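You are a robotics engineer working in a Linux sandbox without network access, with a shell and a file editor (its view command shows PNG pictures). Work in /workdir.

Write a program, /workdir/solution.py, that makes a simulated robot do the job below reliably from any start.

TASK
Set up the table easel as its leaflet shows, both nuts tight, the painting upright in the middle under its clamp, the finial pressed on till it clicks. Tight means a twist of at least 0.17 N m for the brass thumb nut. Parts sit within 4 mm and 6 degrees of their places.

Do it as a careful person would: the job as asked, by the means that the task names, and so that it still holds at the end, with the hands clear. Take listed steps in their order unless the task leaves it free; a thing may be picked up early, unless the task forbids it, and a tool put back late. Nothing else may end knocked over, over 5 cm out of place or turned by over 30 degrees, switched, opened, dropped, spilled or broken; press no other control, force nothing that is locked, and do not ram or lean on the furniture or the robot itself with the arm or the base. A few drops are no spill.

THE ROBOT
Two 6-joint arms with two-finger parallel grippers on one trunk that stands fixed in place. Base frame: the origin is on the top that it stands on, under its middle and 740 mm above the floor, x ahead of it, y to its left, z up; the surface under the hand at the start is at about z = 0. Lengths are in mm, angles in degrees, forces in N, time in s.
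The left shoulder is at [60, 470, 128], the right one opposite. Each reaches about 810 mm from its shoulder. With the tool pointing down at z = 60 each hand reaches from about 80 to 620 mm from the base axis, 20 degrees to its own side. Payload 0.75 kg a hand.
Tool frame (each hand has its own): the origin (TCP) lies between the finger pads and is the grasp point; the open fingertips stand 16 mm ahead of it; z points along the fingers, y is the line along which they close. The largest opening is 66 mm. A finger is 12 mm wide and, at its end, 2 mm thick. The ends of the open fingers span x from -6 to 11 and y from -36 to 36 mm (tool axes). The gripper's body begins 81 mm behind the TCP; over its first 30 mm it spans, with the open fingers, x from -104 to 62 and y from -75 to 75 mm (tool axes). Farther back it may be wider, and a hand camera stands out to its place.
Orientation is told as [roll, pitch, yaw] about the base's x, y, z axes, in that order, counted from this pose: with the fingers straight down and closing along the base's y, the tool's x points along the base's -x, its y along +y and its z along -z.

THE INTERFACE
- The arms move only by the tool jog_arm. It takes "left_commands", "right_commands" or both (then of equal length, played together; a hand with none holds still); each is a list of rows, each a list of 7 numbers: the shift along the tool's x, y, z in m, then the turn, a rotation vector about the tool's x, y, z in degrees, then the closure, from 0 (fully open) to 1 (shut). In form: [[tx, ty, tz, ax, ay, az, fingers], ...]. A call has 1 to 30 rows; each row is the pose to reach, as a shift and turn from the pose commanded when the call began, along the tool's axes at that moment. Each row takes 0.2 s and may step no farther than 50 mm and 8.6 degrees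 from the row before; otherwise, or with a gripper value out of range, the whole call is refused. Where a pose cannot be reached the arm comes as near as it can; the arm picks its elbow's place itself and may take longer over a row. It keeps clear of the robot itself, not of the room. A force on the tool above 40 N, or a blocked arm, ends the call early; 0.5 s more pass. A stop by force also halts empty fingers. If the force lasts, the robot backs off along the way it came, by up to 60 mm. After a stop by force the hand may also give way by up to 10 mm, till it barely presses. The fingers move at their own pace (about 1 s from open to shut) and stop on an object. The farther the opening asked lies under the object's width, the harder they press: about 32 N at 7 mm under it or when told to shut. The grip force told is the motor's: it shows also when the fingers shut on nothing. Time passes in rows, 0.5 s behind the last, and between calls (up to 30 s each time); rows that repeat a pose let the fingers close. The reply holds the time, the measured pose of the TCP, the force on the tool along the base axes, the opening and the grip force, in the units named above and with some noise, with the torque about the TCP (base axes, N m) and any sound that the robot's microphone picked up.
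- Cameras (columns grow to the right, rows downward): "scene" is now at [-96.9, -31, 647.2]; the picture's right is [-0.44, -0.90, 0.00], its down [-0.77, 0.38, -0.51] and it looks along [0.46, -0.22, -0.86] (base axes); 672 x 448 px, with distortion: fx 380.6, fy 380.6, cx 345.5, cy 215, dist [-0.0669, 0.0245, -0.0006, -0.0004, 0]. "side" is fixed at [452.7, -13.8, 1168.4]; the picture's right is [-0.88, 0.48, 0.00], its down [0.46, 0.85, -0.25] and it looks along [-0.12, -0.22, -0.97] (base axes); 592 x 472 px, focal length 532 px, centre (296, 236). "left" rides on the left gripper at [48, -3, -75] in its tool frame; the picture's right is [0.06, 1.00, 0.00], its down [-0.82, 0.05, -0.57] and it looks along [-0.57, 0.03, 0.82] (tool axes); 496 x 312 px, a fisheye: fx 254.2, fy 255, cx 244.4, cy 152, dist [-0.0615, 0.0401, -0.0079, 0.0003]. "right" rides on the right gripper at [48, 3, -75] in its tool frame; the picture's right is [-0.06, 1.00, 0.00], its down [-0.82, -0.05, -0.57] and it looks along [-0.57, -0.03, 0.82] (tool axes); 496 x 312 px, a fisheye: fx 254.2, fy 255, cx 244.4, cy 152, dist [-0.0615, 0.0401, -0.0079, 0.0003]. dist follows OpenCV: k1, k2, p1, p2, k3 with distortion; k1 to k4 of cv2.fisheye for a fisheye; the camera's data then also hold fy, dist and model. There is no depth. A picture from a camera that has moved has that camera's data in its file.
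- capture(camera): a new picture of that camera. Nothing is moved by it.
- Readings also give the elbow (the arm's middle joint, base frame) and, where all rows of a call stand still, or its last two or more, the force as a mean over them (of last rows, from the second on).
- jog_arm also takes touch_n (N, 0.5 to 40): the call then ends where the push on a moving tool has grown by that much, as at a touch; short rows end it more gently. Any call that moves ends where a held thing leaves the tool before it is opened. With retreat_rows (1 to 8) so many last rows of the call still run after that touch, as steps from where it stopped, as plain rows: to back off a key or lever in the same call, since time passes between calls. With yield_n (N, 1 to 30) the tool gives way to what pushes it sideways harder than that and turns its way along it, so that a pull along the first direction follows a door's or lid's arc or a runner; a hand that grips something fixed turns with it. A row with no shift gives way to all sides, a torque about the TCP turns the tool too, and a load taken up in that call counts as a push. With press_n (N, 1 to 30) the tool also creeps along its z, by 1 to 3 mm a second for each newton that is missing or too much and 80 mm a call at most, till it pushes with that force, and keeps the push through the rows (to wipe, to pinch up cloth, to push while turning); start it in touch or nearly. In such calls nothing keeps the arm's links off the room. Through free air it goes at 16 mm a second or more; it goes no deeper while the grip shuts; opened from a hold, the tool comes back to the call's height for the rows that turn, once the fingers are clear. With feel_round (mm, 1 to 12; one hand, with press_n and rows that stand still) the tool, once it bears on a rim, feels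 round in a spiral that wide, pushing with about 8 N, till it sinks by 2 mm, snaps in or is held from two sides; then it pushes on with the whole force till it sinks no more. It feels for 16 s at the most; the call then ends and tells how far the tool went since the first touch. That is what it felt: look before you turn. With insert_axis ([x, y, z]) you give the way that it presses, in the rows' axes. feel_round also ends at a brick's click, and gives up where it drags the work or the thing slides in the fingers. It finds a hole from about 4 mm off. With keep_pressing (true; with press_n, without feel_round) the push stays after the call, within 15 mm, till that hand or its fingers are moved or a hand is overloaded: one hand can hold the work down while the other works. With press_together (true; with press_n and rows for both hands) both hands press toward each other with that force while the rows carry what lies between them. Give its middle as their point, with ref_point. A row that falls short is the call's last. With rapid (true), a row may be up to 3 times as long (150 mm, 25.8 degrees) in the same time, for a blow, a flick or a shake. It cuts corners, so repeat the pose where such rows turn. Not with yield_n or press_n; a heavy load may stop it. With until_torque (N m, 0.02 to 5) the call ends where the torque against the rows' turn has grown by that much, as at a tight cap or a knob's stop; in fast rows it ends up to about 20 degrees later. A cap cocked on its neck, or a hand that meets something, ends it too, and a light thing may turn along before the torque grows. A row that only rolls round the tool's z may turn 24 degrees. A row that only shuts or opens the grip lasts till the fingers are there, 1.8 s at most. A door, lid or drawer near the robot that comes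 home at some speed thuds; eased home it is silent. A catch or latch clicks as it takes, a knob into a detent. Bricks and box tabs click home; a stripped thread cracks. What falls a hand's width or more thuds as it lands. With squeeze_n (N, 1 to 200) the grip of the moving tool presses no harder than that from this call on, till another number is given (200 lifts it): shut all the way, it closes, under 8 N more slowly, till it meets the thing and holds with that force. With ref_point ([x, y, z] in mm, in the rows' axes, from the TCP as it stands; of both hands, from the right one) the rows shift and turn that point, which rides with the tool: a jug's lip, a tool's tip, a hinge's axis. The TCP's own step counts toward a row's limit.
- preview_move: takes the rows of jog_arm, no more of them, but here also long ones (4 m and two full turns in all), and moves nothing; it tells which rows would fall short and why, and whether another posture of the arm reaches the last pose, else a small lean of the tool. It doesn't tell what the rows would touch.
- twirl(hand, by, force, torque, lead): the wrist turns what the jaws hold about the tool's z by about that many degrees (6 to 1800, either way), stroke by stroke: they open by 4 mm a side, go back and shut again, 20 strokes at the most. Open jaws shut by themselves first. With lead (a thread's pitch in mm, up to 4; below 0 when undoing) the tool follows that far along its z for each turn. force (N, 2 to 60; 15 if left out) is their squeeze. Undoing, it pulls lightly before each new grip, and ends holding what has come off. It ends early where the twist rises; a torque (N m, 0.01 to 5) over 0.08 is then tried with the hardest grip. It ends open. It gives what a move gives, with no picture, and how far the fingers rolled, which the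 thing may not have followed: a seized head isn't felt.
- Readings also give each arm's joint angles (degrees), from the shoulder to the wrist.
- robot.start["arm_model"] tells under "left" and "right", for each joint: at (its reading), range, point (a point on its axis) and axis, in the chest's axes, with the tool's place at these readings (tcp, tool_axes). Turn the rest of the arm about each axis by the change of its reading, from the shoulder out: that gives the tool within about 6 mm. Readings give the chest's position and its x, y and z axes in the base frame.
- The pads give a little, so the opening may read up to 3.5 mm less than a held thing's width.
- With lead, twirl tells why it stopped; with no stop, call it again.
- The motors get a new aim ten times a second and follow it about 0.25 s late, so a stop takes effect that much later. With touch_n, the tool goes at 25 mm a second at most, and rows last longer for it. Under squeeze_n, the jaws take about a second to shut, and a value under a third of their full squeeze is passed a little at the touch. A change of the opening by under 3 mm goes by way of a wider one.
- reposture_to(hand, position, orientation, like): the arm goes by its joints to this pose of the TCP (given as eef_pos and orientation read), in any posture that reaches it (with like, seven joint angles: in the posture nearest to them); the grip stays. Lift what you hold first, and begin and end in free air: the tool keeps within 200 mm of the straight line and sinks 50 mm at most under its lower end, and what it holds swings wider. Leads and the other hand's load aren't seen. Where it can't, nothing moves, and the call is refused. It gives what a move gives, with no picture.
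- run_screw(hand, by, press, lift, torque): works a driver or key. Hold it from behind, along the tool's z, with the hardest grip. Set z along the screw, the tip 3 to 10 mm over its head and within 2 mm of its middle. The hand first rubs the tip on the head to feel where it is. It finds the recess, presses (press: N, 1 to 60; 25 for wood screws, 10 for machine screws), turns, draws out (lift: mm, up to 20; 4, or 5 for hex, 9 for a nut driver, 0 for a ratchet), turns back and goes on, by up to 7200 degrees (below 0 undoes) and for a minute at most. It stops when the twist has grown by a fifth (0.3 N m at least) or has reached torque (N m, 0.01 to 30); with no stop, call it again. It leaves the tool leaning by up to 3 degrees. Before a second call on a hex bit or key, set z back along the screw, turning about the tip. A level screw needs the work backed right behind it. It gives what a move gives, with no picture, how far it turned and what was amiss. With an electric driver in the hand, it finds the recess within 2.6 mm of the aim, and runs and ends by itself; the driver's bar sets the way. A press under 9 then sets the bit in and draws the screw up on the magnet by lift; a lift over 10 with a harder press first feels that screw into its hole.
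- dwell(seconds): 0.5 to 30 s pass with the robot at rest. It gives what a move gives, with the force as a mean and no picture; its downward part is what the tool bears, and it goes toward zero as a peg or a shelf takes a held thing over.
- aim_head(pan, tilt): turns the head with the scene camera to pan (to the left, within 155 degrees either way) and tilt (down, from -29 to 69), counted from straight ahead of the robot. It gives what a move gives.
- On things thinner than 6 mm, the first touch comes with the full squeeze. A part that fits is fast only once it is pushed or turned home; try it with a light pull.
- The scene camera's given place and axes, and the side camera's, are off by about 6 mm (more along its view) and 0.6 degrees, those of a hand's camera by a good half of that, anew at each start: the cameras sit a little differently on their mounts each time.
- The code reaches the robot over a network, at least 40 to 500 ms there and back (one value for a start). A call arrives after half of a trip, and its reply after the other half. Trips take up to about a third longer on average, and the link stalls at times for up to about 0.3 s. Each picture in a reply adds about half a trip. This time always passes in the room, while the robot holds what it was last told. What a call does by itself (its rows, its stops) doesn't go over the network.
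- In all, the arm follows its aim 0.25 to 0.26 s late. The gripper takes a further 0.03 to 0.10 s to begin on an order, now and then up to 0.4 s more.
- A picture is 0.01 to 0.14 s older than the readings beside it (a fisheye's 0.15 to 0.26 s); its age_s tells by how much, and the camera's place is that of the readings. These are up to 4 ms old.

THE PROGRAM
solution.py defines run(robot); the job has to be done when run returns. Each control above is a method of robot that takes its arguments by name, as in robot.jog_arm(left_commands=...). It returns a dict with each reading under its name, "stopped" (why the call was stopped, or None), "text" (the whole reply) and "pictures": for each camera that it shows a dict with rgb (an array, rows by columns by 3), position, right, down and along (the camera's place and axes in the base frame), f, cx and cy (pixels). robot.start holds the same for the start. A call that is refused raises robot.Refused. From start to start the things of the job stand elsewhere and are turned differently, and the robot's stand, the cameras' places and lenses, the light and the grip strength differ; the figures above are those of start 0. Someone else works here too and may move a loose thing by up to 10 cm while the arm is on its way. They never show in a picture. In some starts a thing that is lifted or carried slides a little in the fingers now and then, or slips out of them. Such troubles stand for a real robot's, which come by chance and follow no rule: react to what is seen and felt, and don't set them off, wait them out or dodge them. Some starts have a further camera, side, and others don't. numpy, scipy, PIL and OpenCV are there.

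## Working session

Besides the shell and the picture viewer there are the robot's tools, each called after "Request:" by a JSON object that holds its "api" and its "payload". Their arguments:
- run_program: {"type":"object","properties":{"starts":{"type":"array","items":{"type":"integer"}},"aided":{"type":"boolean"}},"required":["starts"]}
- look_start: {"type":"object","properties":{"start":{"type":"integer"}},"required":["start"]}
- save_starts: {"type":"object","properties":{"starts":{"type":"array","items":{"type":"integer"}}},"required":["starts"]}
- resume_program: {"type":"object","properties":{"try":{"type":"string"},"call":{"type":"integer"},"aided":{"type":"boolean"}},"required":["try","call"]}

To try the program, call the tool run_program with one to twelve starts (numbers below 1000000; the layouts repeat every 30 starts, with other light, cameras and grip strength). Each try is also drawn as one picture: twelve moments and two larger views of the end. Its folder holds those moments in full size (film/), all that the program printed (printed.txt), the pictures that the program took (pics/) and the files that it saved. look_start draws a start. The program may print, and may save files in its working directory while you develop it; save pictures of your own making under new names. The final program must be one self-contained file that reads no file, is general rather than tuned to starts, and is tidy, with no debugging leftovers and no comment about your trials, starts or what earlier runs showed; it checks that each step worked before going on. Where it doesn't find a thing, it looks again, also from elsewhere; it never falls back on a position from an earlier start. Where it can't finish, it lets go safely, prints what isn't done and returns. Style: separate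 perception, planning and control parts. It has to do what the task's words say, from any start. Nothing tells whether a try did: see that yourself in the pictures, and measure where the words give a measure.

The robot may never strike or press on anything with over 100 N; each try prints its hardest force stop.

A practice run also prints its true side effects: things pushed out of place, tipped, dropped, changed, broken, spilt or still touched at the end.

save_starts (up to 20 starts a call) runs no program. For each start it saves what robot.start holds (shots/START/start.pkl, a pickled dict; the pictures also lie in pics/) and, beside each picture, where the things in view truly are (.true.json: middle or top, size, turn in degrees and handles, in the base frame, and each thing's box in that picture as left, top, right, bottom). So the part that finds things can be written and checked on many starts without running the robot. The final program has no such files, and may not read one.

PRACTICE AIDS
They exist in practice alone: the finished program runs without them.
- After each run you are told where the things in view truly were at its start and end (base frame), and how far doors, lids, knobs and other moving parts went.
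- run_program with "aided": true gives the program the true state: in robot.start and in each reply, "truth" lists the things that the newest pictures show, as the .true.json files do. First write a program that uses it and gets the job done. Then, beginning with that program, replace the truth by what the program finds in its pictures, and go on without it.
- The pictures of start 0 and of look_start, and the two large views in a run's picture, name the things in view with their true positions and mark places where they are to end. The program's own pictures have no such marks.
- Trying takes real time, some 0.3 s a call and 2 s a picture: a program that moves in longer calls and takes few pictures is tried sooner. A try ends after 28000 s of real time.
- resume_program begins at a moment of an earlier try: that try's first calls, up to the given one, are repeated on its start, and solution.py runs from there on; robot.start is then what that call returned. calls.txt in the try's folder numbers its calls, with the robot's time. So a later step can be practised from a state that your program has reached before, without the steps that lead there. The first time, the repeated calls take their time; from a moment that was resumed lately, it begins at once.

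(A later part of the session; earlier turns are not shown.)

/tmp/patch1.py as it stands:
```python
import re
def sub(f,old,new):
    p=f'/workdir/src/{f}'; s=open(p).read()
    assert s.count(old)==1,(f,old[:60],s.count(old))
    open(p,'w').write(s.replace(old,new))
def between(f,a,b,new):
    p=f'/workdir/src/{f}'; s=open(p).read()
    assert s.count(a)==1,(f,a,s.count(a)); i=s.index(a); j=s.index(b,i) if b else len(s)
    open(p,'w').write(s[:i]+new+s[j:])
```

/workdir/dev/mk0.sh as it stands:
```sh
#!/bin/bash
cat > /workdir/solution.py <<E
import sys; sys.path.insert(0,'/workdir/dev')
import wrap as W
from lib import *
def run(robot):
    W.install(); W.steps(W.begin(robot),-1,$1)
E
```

Request:
{"api": "run_program", "payload": {"starts": [304,311]}}

```text
start 304: the program ran to its end; ended at 1175 s after 606 calls; force stops 0; side effects: none; picture: runs/049_start304/film.png
truly, at the start (base frame, mm): easel base middle [297.0, -220.0, 28.0], turned -80.0 degrees; easel post middle [325.0, -415.0, 84.0], turned -92.0 degrees; square collar middle [439.0, -135.0, 11.0], turned -114.0 degrees; easel post middle [380.0, -417.0, 84.0], turned -92.0 degrees; square collar middle [380.0, 22.0, 11.0], turned -56.0 degrees; canvas ledge middle [117.0, -40.0, 8.0], turned -78.0 degrees; head rail middle [316.0, 19.0, 7.0], turned -100.0 degrees; easel mast middle [435.0, -419.0, 106.0], turned -92.0 degrees; tulip painting middle [512.0, 2.0, 83.0], turned -111.0 degrees; canvas clamp middle [392.0, 115.0, 10.0], turned -111.0 degrees; water dipper middle [451.0, -490.0, 19.0], turned -74.0 degrees; short round brush middle [230.0, -411.0, 70.0], turned -92.0 degrees; short round brush middle [275.0, -413.0, 70.0], turned -92.0 degrees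; brass thumb nut middle [148.0, -346.0, 7.0], turned 31.0 degrees; brass thumb nut middle [284.0, -521.0, 7.0], turned 4.0 degrees; wooden finial middle [359.0, -487.0, 11.0], turned -27.0 degrees
truly, at the end (base frame, mm): easel base middle [297.0, -220.0, 28.0], turned -80.0 degrees; easel post middle [320.0, -166.0, 105.0], turned 98.0 degrees; square collar middle [329.0, -265.0, 63.0], turned -81.0 degrees; easel post middle [337.0, -264.0, 105.0], turned -82.0 degrees; square collar middle [313.0, -167.0, 63.0], turned -81.0 degrees; canvas ledge middle [314.0, -217.0, 83.0], turned -80.0 degrees; head rail middle [339.0, -213.0, 162.0], turned -80.0 degrees; easel mast middle [342.0, -213.0, 177.0], turned 100.0 degrees; tulip painting middle [318.0, -217.0, 161.0], turned -80.0 degrees; canvas clamp middle [342.0, -213.0, 237.0], turned -80.0 degrees; water dipper middle [232.0, -155.0, 31.0], turned -43.0 degrees; short round brush middle [248.0, -298.0, 70.0], turned -66.0 degrees; short round brush middle [277.0, -321.0, 70.0], turned 151.0 degrees; brass thumb nut middle [349.0, -262.0, 176.0], turned -144.0 degrees; brass thumb nut middle [333.0, -164.0, 176.0], turned 27.0 degrees; wooden finial middle [360.0, -210.0, 276.0], turned -32.0 degrees
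The easel is set up.

start 311: the program ran to its end; ended at 1492 s after 652 calls; force stops 0; side effects: none; picture: runs/049_start311/film.png
truly, at the start (base frame, mm): easel base middle [276.0, -219.0, 28.0], turned -85.0 degrees; easel post middle [322.0, -414.0, 84.0], turned -87.0 degrees; square collar middle [455.0, -163.0, 11.0], turned -102.0 degrees; easel post middle [377.0, -411.0, 84.0], turned -87.0 degrees; square collar middle [333.0, -67.0, 11.0], turned -103.0 degrees; canvas ledge middle [220.0, 39.0, 8.0], turned -105.0 degrees; head rail middle [318.0, 39.0, 7.0], turned -98.0 degrees; easel mast middle [432.0, -409.0, 106.0], turned -87.0 degrees; tulip painting middle [504.0, 23.0, 83.0], turned -108.0 degrees; canvas clamp middle [387.0, 106.0, 10.0], turned -108.0 degrees; water dipper middle [419.0, -539.0, 19.0], turned -118.0 degrees; short round brush middle [228.0, -419.0, 70.0], turned -87.0 degrees; short round brush middle [273.0, -417.0, 70.0], turned -87.0 degrees; brass thumb nut middle [201.0, -486.0, 7.0], turned 17.0 degrees; brass thumb nut middle [261.0, -513.0, 7.0], turned -32.0 degrees; wooden finial middle [329.0, -492.0, 11.0], turned 12.0 degrees
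truly, at the end (base frame, mm): easel base middle [276.0, -219.0, 28.0], turned -86.0 degrees; easel post middle [304.0, -167.0, 105.0], turned 3.0 degrees; square collar middle [304.0, -267.0, 63.0], turned -176.0 degrees; easel post middle [312.0, -266.0, 105.0], turned -86.0 degrees; square collar middle [296.0, -167.0, 63.0], turned -176.0 degrees; canvas ledge middle [293.0, -218.0, 83.0], turned -85.0 degrees; head rail middle [319.0, -216.0, 162.0], turned -86.0 degrees; easel mast middle [322.0, -216.0, 177.0], turned 94.0 degrees; tulip painting middle [297.0, -217.0, 161.0], turned -85.0 degrees; canvas clamp middle [322.0, -215.0, 237.0], turned -86.0 degrees; water dipper middle [218.0, -148.0, 31.0], turned 26.0 degrees; short round brush middle [221.0, -292.0, 70.0], turned -70.0 degrees; short round brush middle [247.0, -318.0, 70.0], turned -148.0 degrees; brass thumb nut middle [325.0, -265.0, 176.0], turned -66.0 degrees; brass thumb nut middle [317.0, -166.0, 176.0], turned -13.0 degrees; wooden finial middle [341.0, -214.0, 276.0], turned -37.0 degrees
Setback: the head rail isn't where it was seen
Setback: the blue brush isn't where it was seen
Setback: the blue brush isn't where it was seen
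The easel is set up.
```

```bash
cd /workdir; ls runs | tail -3; ls runs/049_start311; cat runs/049_start311/printed.txt; cp solution.py /tmp/solution_049.py; wc -l runs/049_start311/calls.txt; head -c 600 runs/049_start311/calls.txt
```

```text
048_start209
049_start304
049_start311
calls.txt
film
film.png
pics
printed.txt
solution.py
Setback: the head rail isn't where it was seen
Setback: the blue brush isn't where it was seen
Setback: the blue brush isn't where it was seen
The easel is set up.
652 runs/049_start311/calls.txt
1 1.0 s reposture_to
2 3.6 s jog_arm
3 4.8 s reposture_to
4 7.0 s jog_arm
5 8.6 s aim_head
6 9.0 s capture
7 32.4 s jog_arm
8 32.8 s capture
9 38.8 s jog_arm
10 39.4 s capture
11 43.8 s jog_arm
12 44.2 s capture
13 49.1 s jog_arm
14 49.6 s capture
15 55.5 s jog_arm
16 55.9 s capture
17 60.1 s jog_arm
18 60.5 s capture
19 67.4 s jog_arm
20 67.9 s capture
21 80.9 s jog_arm
22 81.4 s capture
23 90.8 s jog_arm
24 91.3 s capture
25 96.2 s jog_arm
26 96.7 s capture
27 100.4 s jog_arm
28 100.8 s capture
29 104.8 s jog_arm
30 105.2 s capture
31 107.9 s jog_arm
32 108.4 s capture
33 109.4 s preview_mov
```

View /workdir/runs/049_start311/film.png

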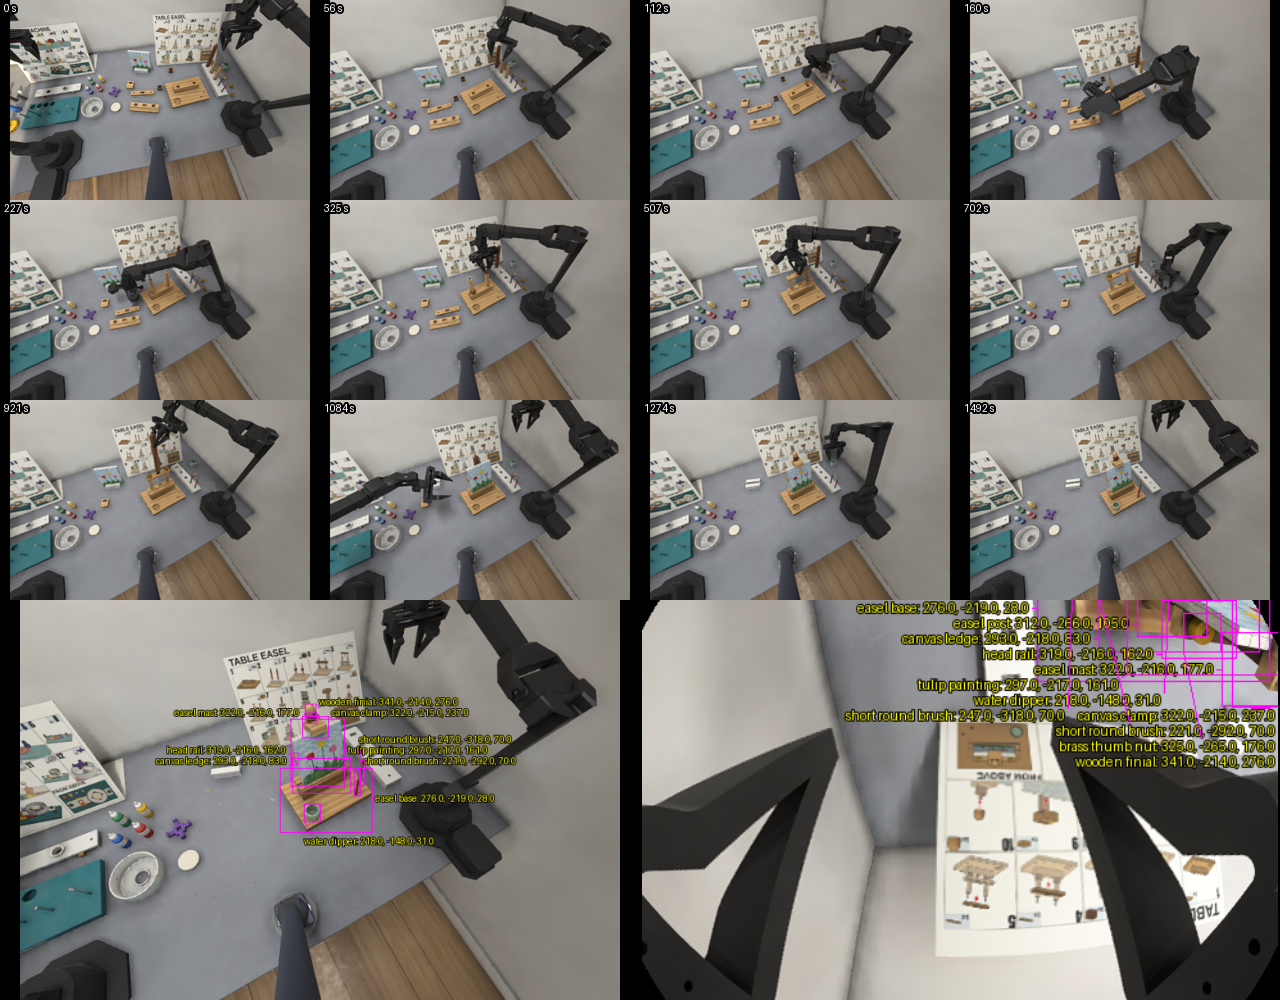

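```bash
cd /workdir; dev/mk0.sh 15; cat solution.py; rm -rf /tmp/src_050; cp -r src /tmp/src_050; cat dev/sm.py | head -30
```

```text
import sys; sys.path.insert(0,'/workdir/dev')
import wrap as W
from lib import *
def run(robot):
    W.install(); W.steps(W.begin(robot),-1,15)
import sys,glob,re,itertools
for d in sorted(glob.glob(f'/workdir/runs/{sys.argv[1]}*')):
    try: L=open(d+'/log.txt').read().split('\n')
    except OSError: print(d,'no log'); continue
    ev=[]; work=''; step='prep'; pecks=0
    def close():
        if pecks>3: ev.append((f'{step}:pecks{pecks}',''))
    for l in L:
        m=re.match(r'\[(\d+) (\d+)s\] (.*)',l); n,t,x=m.groups() if m else ('','',l)
        if x.startswith('STEP'): close(); step=x.split()[1]; pecks=0
        elif 'push -4.0' in x: pecks+=1
        elif 'SLIPPED' in x: ev.append((f'{step}:slip',n))
        elif 'SEATED' in x and float(x.split()[-1])>2.3: ev.append((f'{step}:high{x.split()[-1]}',''))
        elif ' work' in x: work=x
        elif ' picked' in x and ('relay' in work or 'left' in work): ev.append((f'{step}:'+'L'*('left' in work)+('R-'+work.split()[1])*('relay' in work),'')); work=''
        elif x.startswith('AUDIT'): ev.append((x,''))
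        elif x.startswith('DONE'): ev.append((f'{x} {t}s',''))
        elif 'reply' in x:
            x=re.sub(r'stops so far[^/]*','',x)
            if re.search('stop|left the|short|thud|crack|out of reach',x) and 'twist' not in x and 'torque' not in x: ev.append((f'{step}:'+re.sub(r'\d+','#',x.split('reply')[1][8:50]),n))
        elif 'SETBACK' in x: ev.append((f'{step}:'+x[8:60].upper().replace('THE ',''),n))
        elif re.match(r'\w*(lib\.)?\w*(Setback|Error|Interrupted|Refused)',x): ev.append((f'{step}:END '+x[:80],''))
        elif x.startswith('missing') and not(x.startswith("missing [] rough []") and x.endswith(' 8.0')): ev.append((x.replace("'",'').replace('missing [] ','').replace('rough [] ',''),''))
    close()
    seen={}
    for k,n in ev: seen.setdefault(k,[]).append(n)
    print(d.split('start')[-1],'; '.join(k+('@'+v[0] if v[0] else '')+(f'x{len(v)}' if len(v)>1 else '') for k,v in seen.items()))
```

Request:
{"api": "run_program", "payload": {"starts": [187,204,311,319,326,343]}}

```text
start 187: the program ran to its end; ended at 2066 s after 834 calls; force stops 0; side effects: none; picture: runs/050_start187/film.png
truly, at the start (base frame, mm): easel base middle [310.0, -229.0, 28.0], turned -85.0 degrees; easel post middle [288.0, -401.0, 84.0], turned -89.0 degrees; square collar middle [436.0, -148.0, 11.0], turned -62.0 degrees; easel post middle [343.0, -400.0, 84.0], turned -89.0 degrees; square collar middle [331.0, -74.0, 11.0], turned -98.0 degrees; canvas ledge middle [217.0, 21.0, 8.0], turned -119.0 degrees; head rail middle [313.0, 39.0, 7.0], turned -90.0 degrees; easel mast middle [398.0, -399.0, 106.0], turned -89.0 degrees; tulip painting middle [462.0, -3.0, 83.0], turned -101.0 degrees; canvas clamp middle [380.0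, 98.0, 10.0], turned -96.0 degrees; water dipper middle [433.0, -512.0, 19.0], turned -80.0 degrees; short round brush middle [193.0, -402.0, 70.0], turned -89.0 degrees; short round brush middle [238.0, -401.0, 70.0], turned -89.0 degrees; brass thumb nut middle [190.0, -507.0, 7.0], turned -25.0 degrees; brass thumb nut middle [260.0, -465.0, 7.0], turned -3.0 degrees; wooden finial middle [256.0, -506.0, 11.0], turned 11.0 degrees
truly, at the end (base frame, mm): easel base middle [310.0, -229.0, 28.0], turned -86.0 degrees; easel post middle [346.0, -277.0, 105.0], turned -177.0 degrees; square collar middle [339.0, -277.0, 63.0], turned 4.0 degrees; easel post middle [338.0, -177.0, 105.0], turned -87.0 degrees; square collar middle [331.0, -178.0, 63.0], turned -177.0 degrees; canvas ledge middle [327.0, -228.0, 83.0], turned -85.0 degrees; head rail middle [353.0, -226.0, 162.0], turned -85.0 degrees; easel mast middle [356.0, -227.0, 177.0], turned -86.0 degrees; tulip painting middle [332.0, -230.0, 161.0], turned -85.0 degrees; canvas clamp middle [356.0, -228.0, 237.0], turned -85.0 degrees; water dipper middle [238.0, 3.0, 20.0], turned 135.0 degrees; short round brush middle [193.0, -402.0, 70.0], turned -89.0 degrees; short round brush middle [238.0, -402.0, 70.0], turned -89.0 degrees; brass thumb nut middle [359.0, -276.0, 176.0], turned 65.0 degrees; brass thumb nut middle [351.0, -176.0, 176.0], turned 172.0 degrees; wooden finial middle [375.0, -227.0, 276.0], turned -53.0 degrees
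cpu 661

start 204: the program ran to its end; ended at 1380 s after 667 calls; force stops 0; side effects: none; picture: runs/050_start204/film.png
truly, at the start (base frame, mm): easel base middle [296.0, -170.0, 28.0], turned -81.0 degrees; easel post middle [222.0, -364.0, 84.0], turned -94.0 degrees; square collar middle [439.0, -133.0, 11.0], turned -91.0 degrees; easel post middle [276.0, -367.0, 84.0], turned -94.0 degrees; square collar middle [385.0, -9.0, 11.0], turned -115.0 degrees; canvas ledge middle [220.0, 90.0, 8.0], turned -98.0 degrees; head rail middle [317.0, 41.0, 7.0], turned -80.0 degrees; easel mast middle [331.0, -371.0, 106.0], turned -94.0 degrees; tulip painting middle [524.0, 67.0, 83.0], turned -104.0 degrees; canvas clamp middle [426.0, 138.0, 10.0], turned -76.0 degrees; water dipper middle [421.0, -370.0, 19.0], turned -56.0 degrees; short round brush middle [127.0, -357.0, 70.0], turned -94.0 degrees; short round brush middle [172.0, -360.0, 70.0], turned -94.0 degrees; brass thumb nut middle [189.0, -461.0, 7.0], turned 10.0 degrees; brass thumb nut middle [269.0, -465.0, 7.0], turned 10.0 degrees; wooden finial middle [333.0, -432.0, 11.0], turned 7.0 degrees
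truly, at the end (base frame, mm): easel base middle [296.0, -170.0, 28.0], turned -81.0 degrees; easel post middle [320.0, -115.0, 105.0], turned 7.0 degrees; square collar middle [313.0, -117.0, 63.0], turned -172.0 degrees; easel post middle [336.0, -214.0, 105.0], turned -82.0 degrees; square collar middle [328.0, -215.0, 63.0], turned -171.0 degrees; canvas ledge middle [313.0, -167.0, 83.0], turned -81.0 degrees; head rail middle [338.0, -163.0, 162.0], turned -81.0 degrees; easel mast middle [341.0, -163.0, 177.0], turned -81.0 degrees; tulip painting middle [317.0, -166.0, 161.0], turned -81.0 degrees; canvas clamp middle [341.0, -163.0, 237.0], turned -81.0 degrees; water dipper middle [232.0, -105.0, 31.0], turned -1.0 degrees; short round brush middle [247.0, -246.0, 70.0], turned -51.0 degrees; short round brush middle [275.0, -270.0, 70.0], turned 120.0 degrees; brass thumb nut middle [348.0, -212.0, 176.0], turned -74.0 degrees; brass thumb nut middle [333.0, -113.0, 176.0], turned -65.0 degrees; wooden finial middle [360.0, -161.0, 276.0], turned 172.0 degrees
cpu 279

start 311: the program ran to its end; ended at 1561 s after 683 calls; force stops 0; side effects: none; picture: runs/050_start311/film.png
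truly, at the start (base frame, mm): easel base middle [276.0, -219.0, 28.0], turned -85.0 degrees; easel post middle [322.0, -414.0, 84.0], turned -87.0 degrees; square collar middle [455.0, -163.0, 11.0], turned -102.0 degrees; easel post middle [377.0, -411.0, 84.0], turned -87.0 degrees; square collar middle [333.0, -67.0, 11.0], turned -103.0 degrees; canvas ledge middle [220.0, 39.0, 8.0], turned -105.0 degrees; head rail middle [318.0, 39.0, 7.0], turned -98.0 degrees; easel mast middle [432.0, -409.0, 106.0], turned -87.0 degrees; tulip painting middle [504.0, 23.0, 83.0], turned -108.0 degrees; canvas clamp middle [387.0, 106.0, 10.0], turned -108.0 degrees; water dipper middle [419.0, -539.0, 19.0], turned -118.0 degrees; short round brush middle [228.0, -419.0, 70.0], turned -87.0 degrees; short round brush middle [273.0, -417.0, 70.0], turned -87.0 degrees; brass thumb nut middle [201.0, -486.0, 7.0], turned 17.0 degrees; brass thumb nut middle [261.0, -513.0, 7.0], turned -32.0 degrees; wooden finial middle [329.0, -492.0, 11.0], turned 12.0 degrees
truly, at the end (base frame, mm): easel base middle [276.0, -219.0, 28.0], turned -86.0 degrees; easel post middle [304.0, -167.0, 105.0], turned 4.0 degrees; square collar middle [304.0, -267.0, 63.0], turned -176.0 degrees; easel post middle [312.0, -266.0, 105.0], turned -86.0 degrees; square collar middle [296.0, -167.0, 63.0], turned -176.0 degrees; canvas ledge middle [293.0, -218.0, 83.0], turned -86.0 degrees; head rail middle [319.0, -216.0, 162.0], turned -85.0 degrees; easel mast middle [322.0, -215.0, 177.0], turned 95.0 degrees; tulip painting middle [298.0, -218.0, 161.0], turned -85.0 degrees; canvas clamp middle [322.0, -215.0, 237.0], turned -86.0 degrees; water dipper middle [217.0, -148.0, 31.0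], turned 40.0 degrees; short round brush middle [221.0, -292.0, 70.0], turned -71.0 degrees; short round brush middle [247.0, -317.0, 70.0], turned 147.0 degrees; brass thumb nut middle [325.0, -265.0, 176.0], turned -64.0 degrees; brass thumb nut middle [317.0, -166.0, 176.0], turned -49.0 degrees; wooden finial middle [341.0, -213.0, 276.0], turned -54.0 degrees
cpu 292

start 319: the program ran to its end; ended at 1626 s after 746 calls; force stops 1, the hardest at 46 N; side effects: none; picture: runs/050_start319/film.png
truly, at the start (base frame, mm): easel base middle [317.0, -223.0, 28.0], turned -95.0 degrees; easel post middle [348.0, -405.0, 84.0], turned -84.0 degrees; square collar middle [464.0, -84.0, 11.0], turned -93.0 degrees; easel post middle [403.0, -399.0, 84.0], turned -84.0 degrees; square collar middle [369.0, 13.0, 11.0], turned -94.0 degrees; canvas ledge middle [194.0, 27.0, 8.0], turned -94.0 degrees; head rail middle [318.0, -13.0, 7.0], turned -86.0 degrees; easel mast middle [457.0, -393.0, 106.0], turned -84.0 degrees; tulip painting middle [496.0, 48.0, 83.0], turned -67.0 degrees; canvas clamp middle [380.0, 97.0, 10.0], turned -102.0 degrees; water dipper middle [462.0, -491.0, 19.0], turned -64.0 degrees; short round brush middle [254.0, -415.0, 70.0], turned -84.0 degrees; short round brush middle [298.0, -410.0, 70.0], turned -84.0 degrees; brass thumb nut middle [135.0, -360.0, 7.0], turned -14.0 degrees; brass thumb nut middle [176.0, -445.0, 7.0], turned 4.0 degrees; wooden finial middle [252.0, -532.0, 11.0], turned 6.0 degrees
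truly, at the end (base frame, mm): easel base middle [317.0, -223.0, 28.0], turned -95.0 degrees; easel post middle [354.0, -176.0, 105.0], turned -6.0 degrees; square collar middle [337.0, -275.0, 63.0], turned -96.0 degrees; easel post middle [345.0, -275.0, 105.0], turned -96.0 degrees; square collar middle [347.0, -175.0, 63.0], turned -96.0 degrees; canvas ledge middle [335.0, -224.0, 83.0], turned -95.0 degrees; head rail middle [361.0, -227.0, 162.0], turned -95.0 degrees; easel mast middle [364.0, -227.0, 177.0], turned -95.0 degrees; tulip painting middle [340.0, -226.0, 161.0], turned -95.0 degrees; canvas clamp middle [365.0, -227.0, 236.0], turned -95.0 degrees; water dipper middle [272.0, -143.0, 31.0], turned 96.0 degrees; short round brush middle [251.0, -285.0, 70.0], turned 6.0 degrees; short round brush middle [272.0, -315.0, 70.0], turned 32.0 degrees; brass thumb nut middle [368.0, -178.0, 176.0], turned 176.0 degrees; brass thumb nut middle [359.0, -277.0, 176.0], turned 125.0 degrees; wooden finial middle [384.0, -228.0, 275.0], turned -97.0 degrees
cpu 436

start 326: the program ran to its end; ended at 1544 s after 702 calls; force stops 0; side effects: none; picture: runs/050_start326/film.png
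truly, at the start (base frame, mm): easel base middle [329.0, -222.0, 28.0], turned -85.0 degrees; easel post middle [357.0, -397.0, 84.0], turned -93.0 degrees; square collar middle [482.0, -154.0, 11.0], turned -72.0 degrees; easel post middle [412.0, -400.0, 84.0], turned -93.0 degrees; square collar middle [374.0, 25.0, 11.0], turned -88.0 degrees; canvas ledge middle [219.0, 32.0, 8.0], turned -67.0 degrees; head rail middle [317.0, 11.0, 7.0], turned -96.0 degrees; easel mast middle [467.0, -403.0, 106.0], turned -93.0 degrees; tulip painting middle [457.0, -7.0, 83.0], turned -91.0 degrees; canvas clamp middle [386.0, 109.0, 10.0], turned -75.0 degrees; water dipper middle [414.0, -525.0, 19.0], turned -90.0 degrees; short round brush middle [262.0, -392.0, 70.0], turned -93.0 degrees; short round brush middle [307.0, -395.0, 70.0], turned -93.0 degrees; brass thumb nut middle [194.0, -373.0, 7.0], turned -10.0 degrees; brass thumb nut middle [171.0, -421.0, 7.0], turned 3.0 degrees; wooden finial middle [437.0, -463.0, 11.0], turned 2.0 degrees
truly, at the end (base frame, mm): easel base middle [329.0, -222.0, 28.0], turned -85.0 degrees; easel post middle [357.0, -169.0, 105.0], turned 95.0 degrees; square collar middle [358.0, -269.0, 63.0], turned 5.0 degrees; easel post middle [366.0, -268.0, 105.0], turned -86.0 degrees; square collar middle [349.0, -169.0, 63.0], turned -85.0 degrees; canvas ledge middle [346.0, -219.0, 83.0], turned -85.0 degrees; head rail middle [372.0, -218.0, 162.0], turned -85.0 degrees; easel mast middle [375.0, -217.0, 177.0], turned -85.0 degrees; tulip painting middle [351.0, -220.0, 161.0], turned -85.0 degrees; canvas clamp middle [375.0, -217.0, 236.0], turned -85.0 degrees; water dipper middle [270.0, -153.0, 31.0], turned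 -32.0 degrees; short round brush middle [275.0, -295.0, 70.0], turned 143.0 degrees; short round brush middle [302.0, -321.0, 70.0], turned 147.0 degrees; brass thumb nut middle [370.0, -167.0, 176.0], turned 152.0 degrees; brass thumb nut middle [379.0, -267.0, 176.0], turned 81.0 degrees; wooden finial middle [395.0, -215.0, 276.0], turned -15.0 degrees
cpu 386

start 343: the program ran to its end; ended at 1332 s after 657 calls; force stops 0; side effects: none; picture: runs/050_start343/film.png
truly, at the start (base frame, mm): easel base middle [260.0, -155.0, 28.0], turned -88.0 degrees; easel post middle [256.0, -345.0, 84.0], turned -96.0 degrees; square collar middle [378.0, -108.0, 11.0], turned -88.0 degrees; easel post middle [311.0, -350.0, 84.0], turned -96.0 degrees; square collar middle [380.0, -16.0, 11.0], turned -81.0 degrees; canvas ledge middle [200.0, 92.0, 8.0], turned -59.0 degrees; head rail middle [301.0, 78.0, 7.0], turned -96.0 degrees; easel mast middle [366.0, -355.0, 106.0], turned -96.0 degrees; tulip painting middle [456.0, -42.0, 83.0], turned -109.0 degrees; canvas clamp middle [434.0, 115.0, 10.0], turned -122.0 degrees; water dipper middle [399.0, -453.0, 19.0], turned -105.0 degrees; short round brush middle [162.0, -335.0, 70.0], turned -96.0 degrees; short round brush middle [207.0, -340.0, 70.0], turned -96.0 degrees; brass thumb nut middle [176.0, -465.0, 7.0], turned -30.0 degrees; brass thumb nut middle [248.0, -461.0, 7.0], turned -17.0 degrees; wooden finial middle [440.0, -319.0, 11.0], turned -16.0 degrees
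truly, at the end (base frame, mm): easel base middle [260.0, -155.0, 28.0], turned -88.0 degrees; easel post middle [295.0, -204.0, 105.0], turned -179.0 degrees; square collar middle [287.0, -204.0, 63.0], turned -179.0 degrees; easel post middle [292.0, -104.0, 105.0], turned 2.0 degrees; square collar middle [284.0, -105.0, 63.0], turned -88.0 degrees; canvas ledge middle [278.0, -155.0, 83.0], turned -88.0 degrees; head rail middle [304.0, -154.0, 162.0], turned -88.0 degrees; easel mast middle [308.0, -154.0, 177.0], turned -88.0 degrees; tulip painting middle [283.0, -153.0, 161.0], turned -88.0 degrees; canvas clamp middle [308.0, -154.0, 236.0], turned -88.0 degrees; water dipper middle [206.0, -81.0, 31.0], turned 53.0 degrees; short round brush middle [202.0, -225.0, 70.0], turned -66.0 degrees; short round brush middle [227.0, -252.0, 70.0], turned -127.0 degrees; brass thumb nut middle [308.0, -204.0, 176.0], turned 70.0 degrees; brass thumb nut middle [305.0, -104.0, 176.0], turned 17.0 degrees; wooden finial middle [327.0, -153.0, 275.0], turned -45.0 degrees
cpu 302
```

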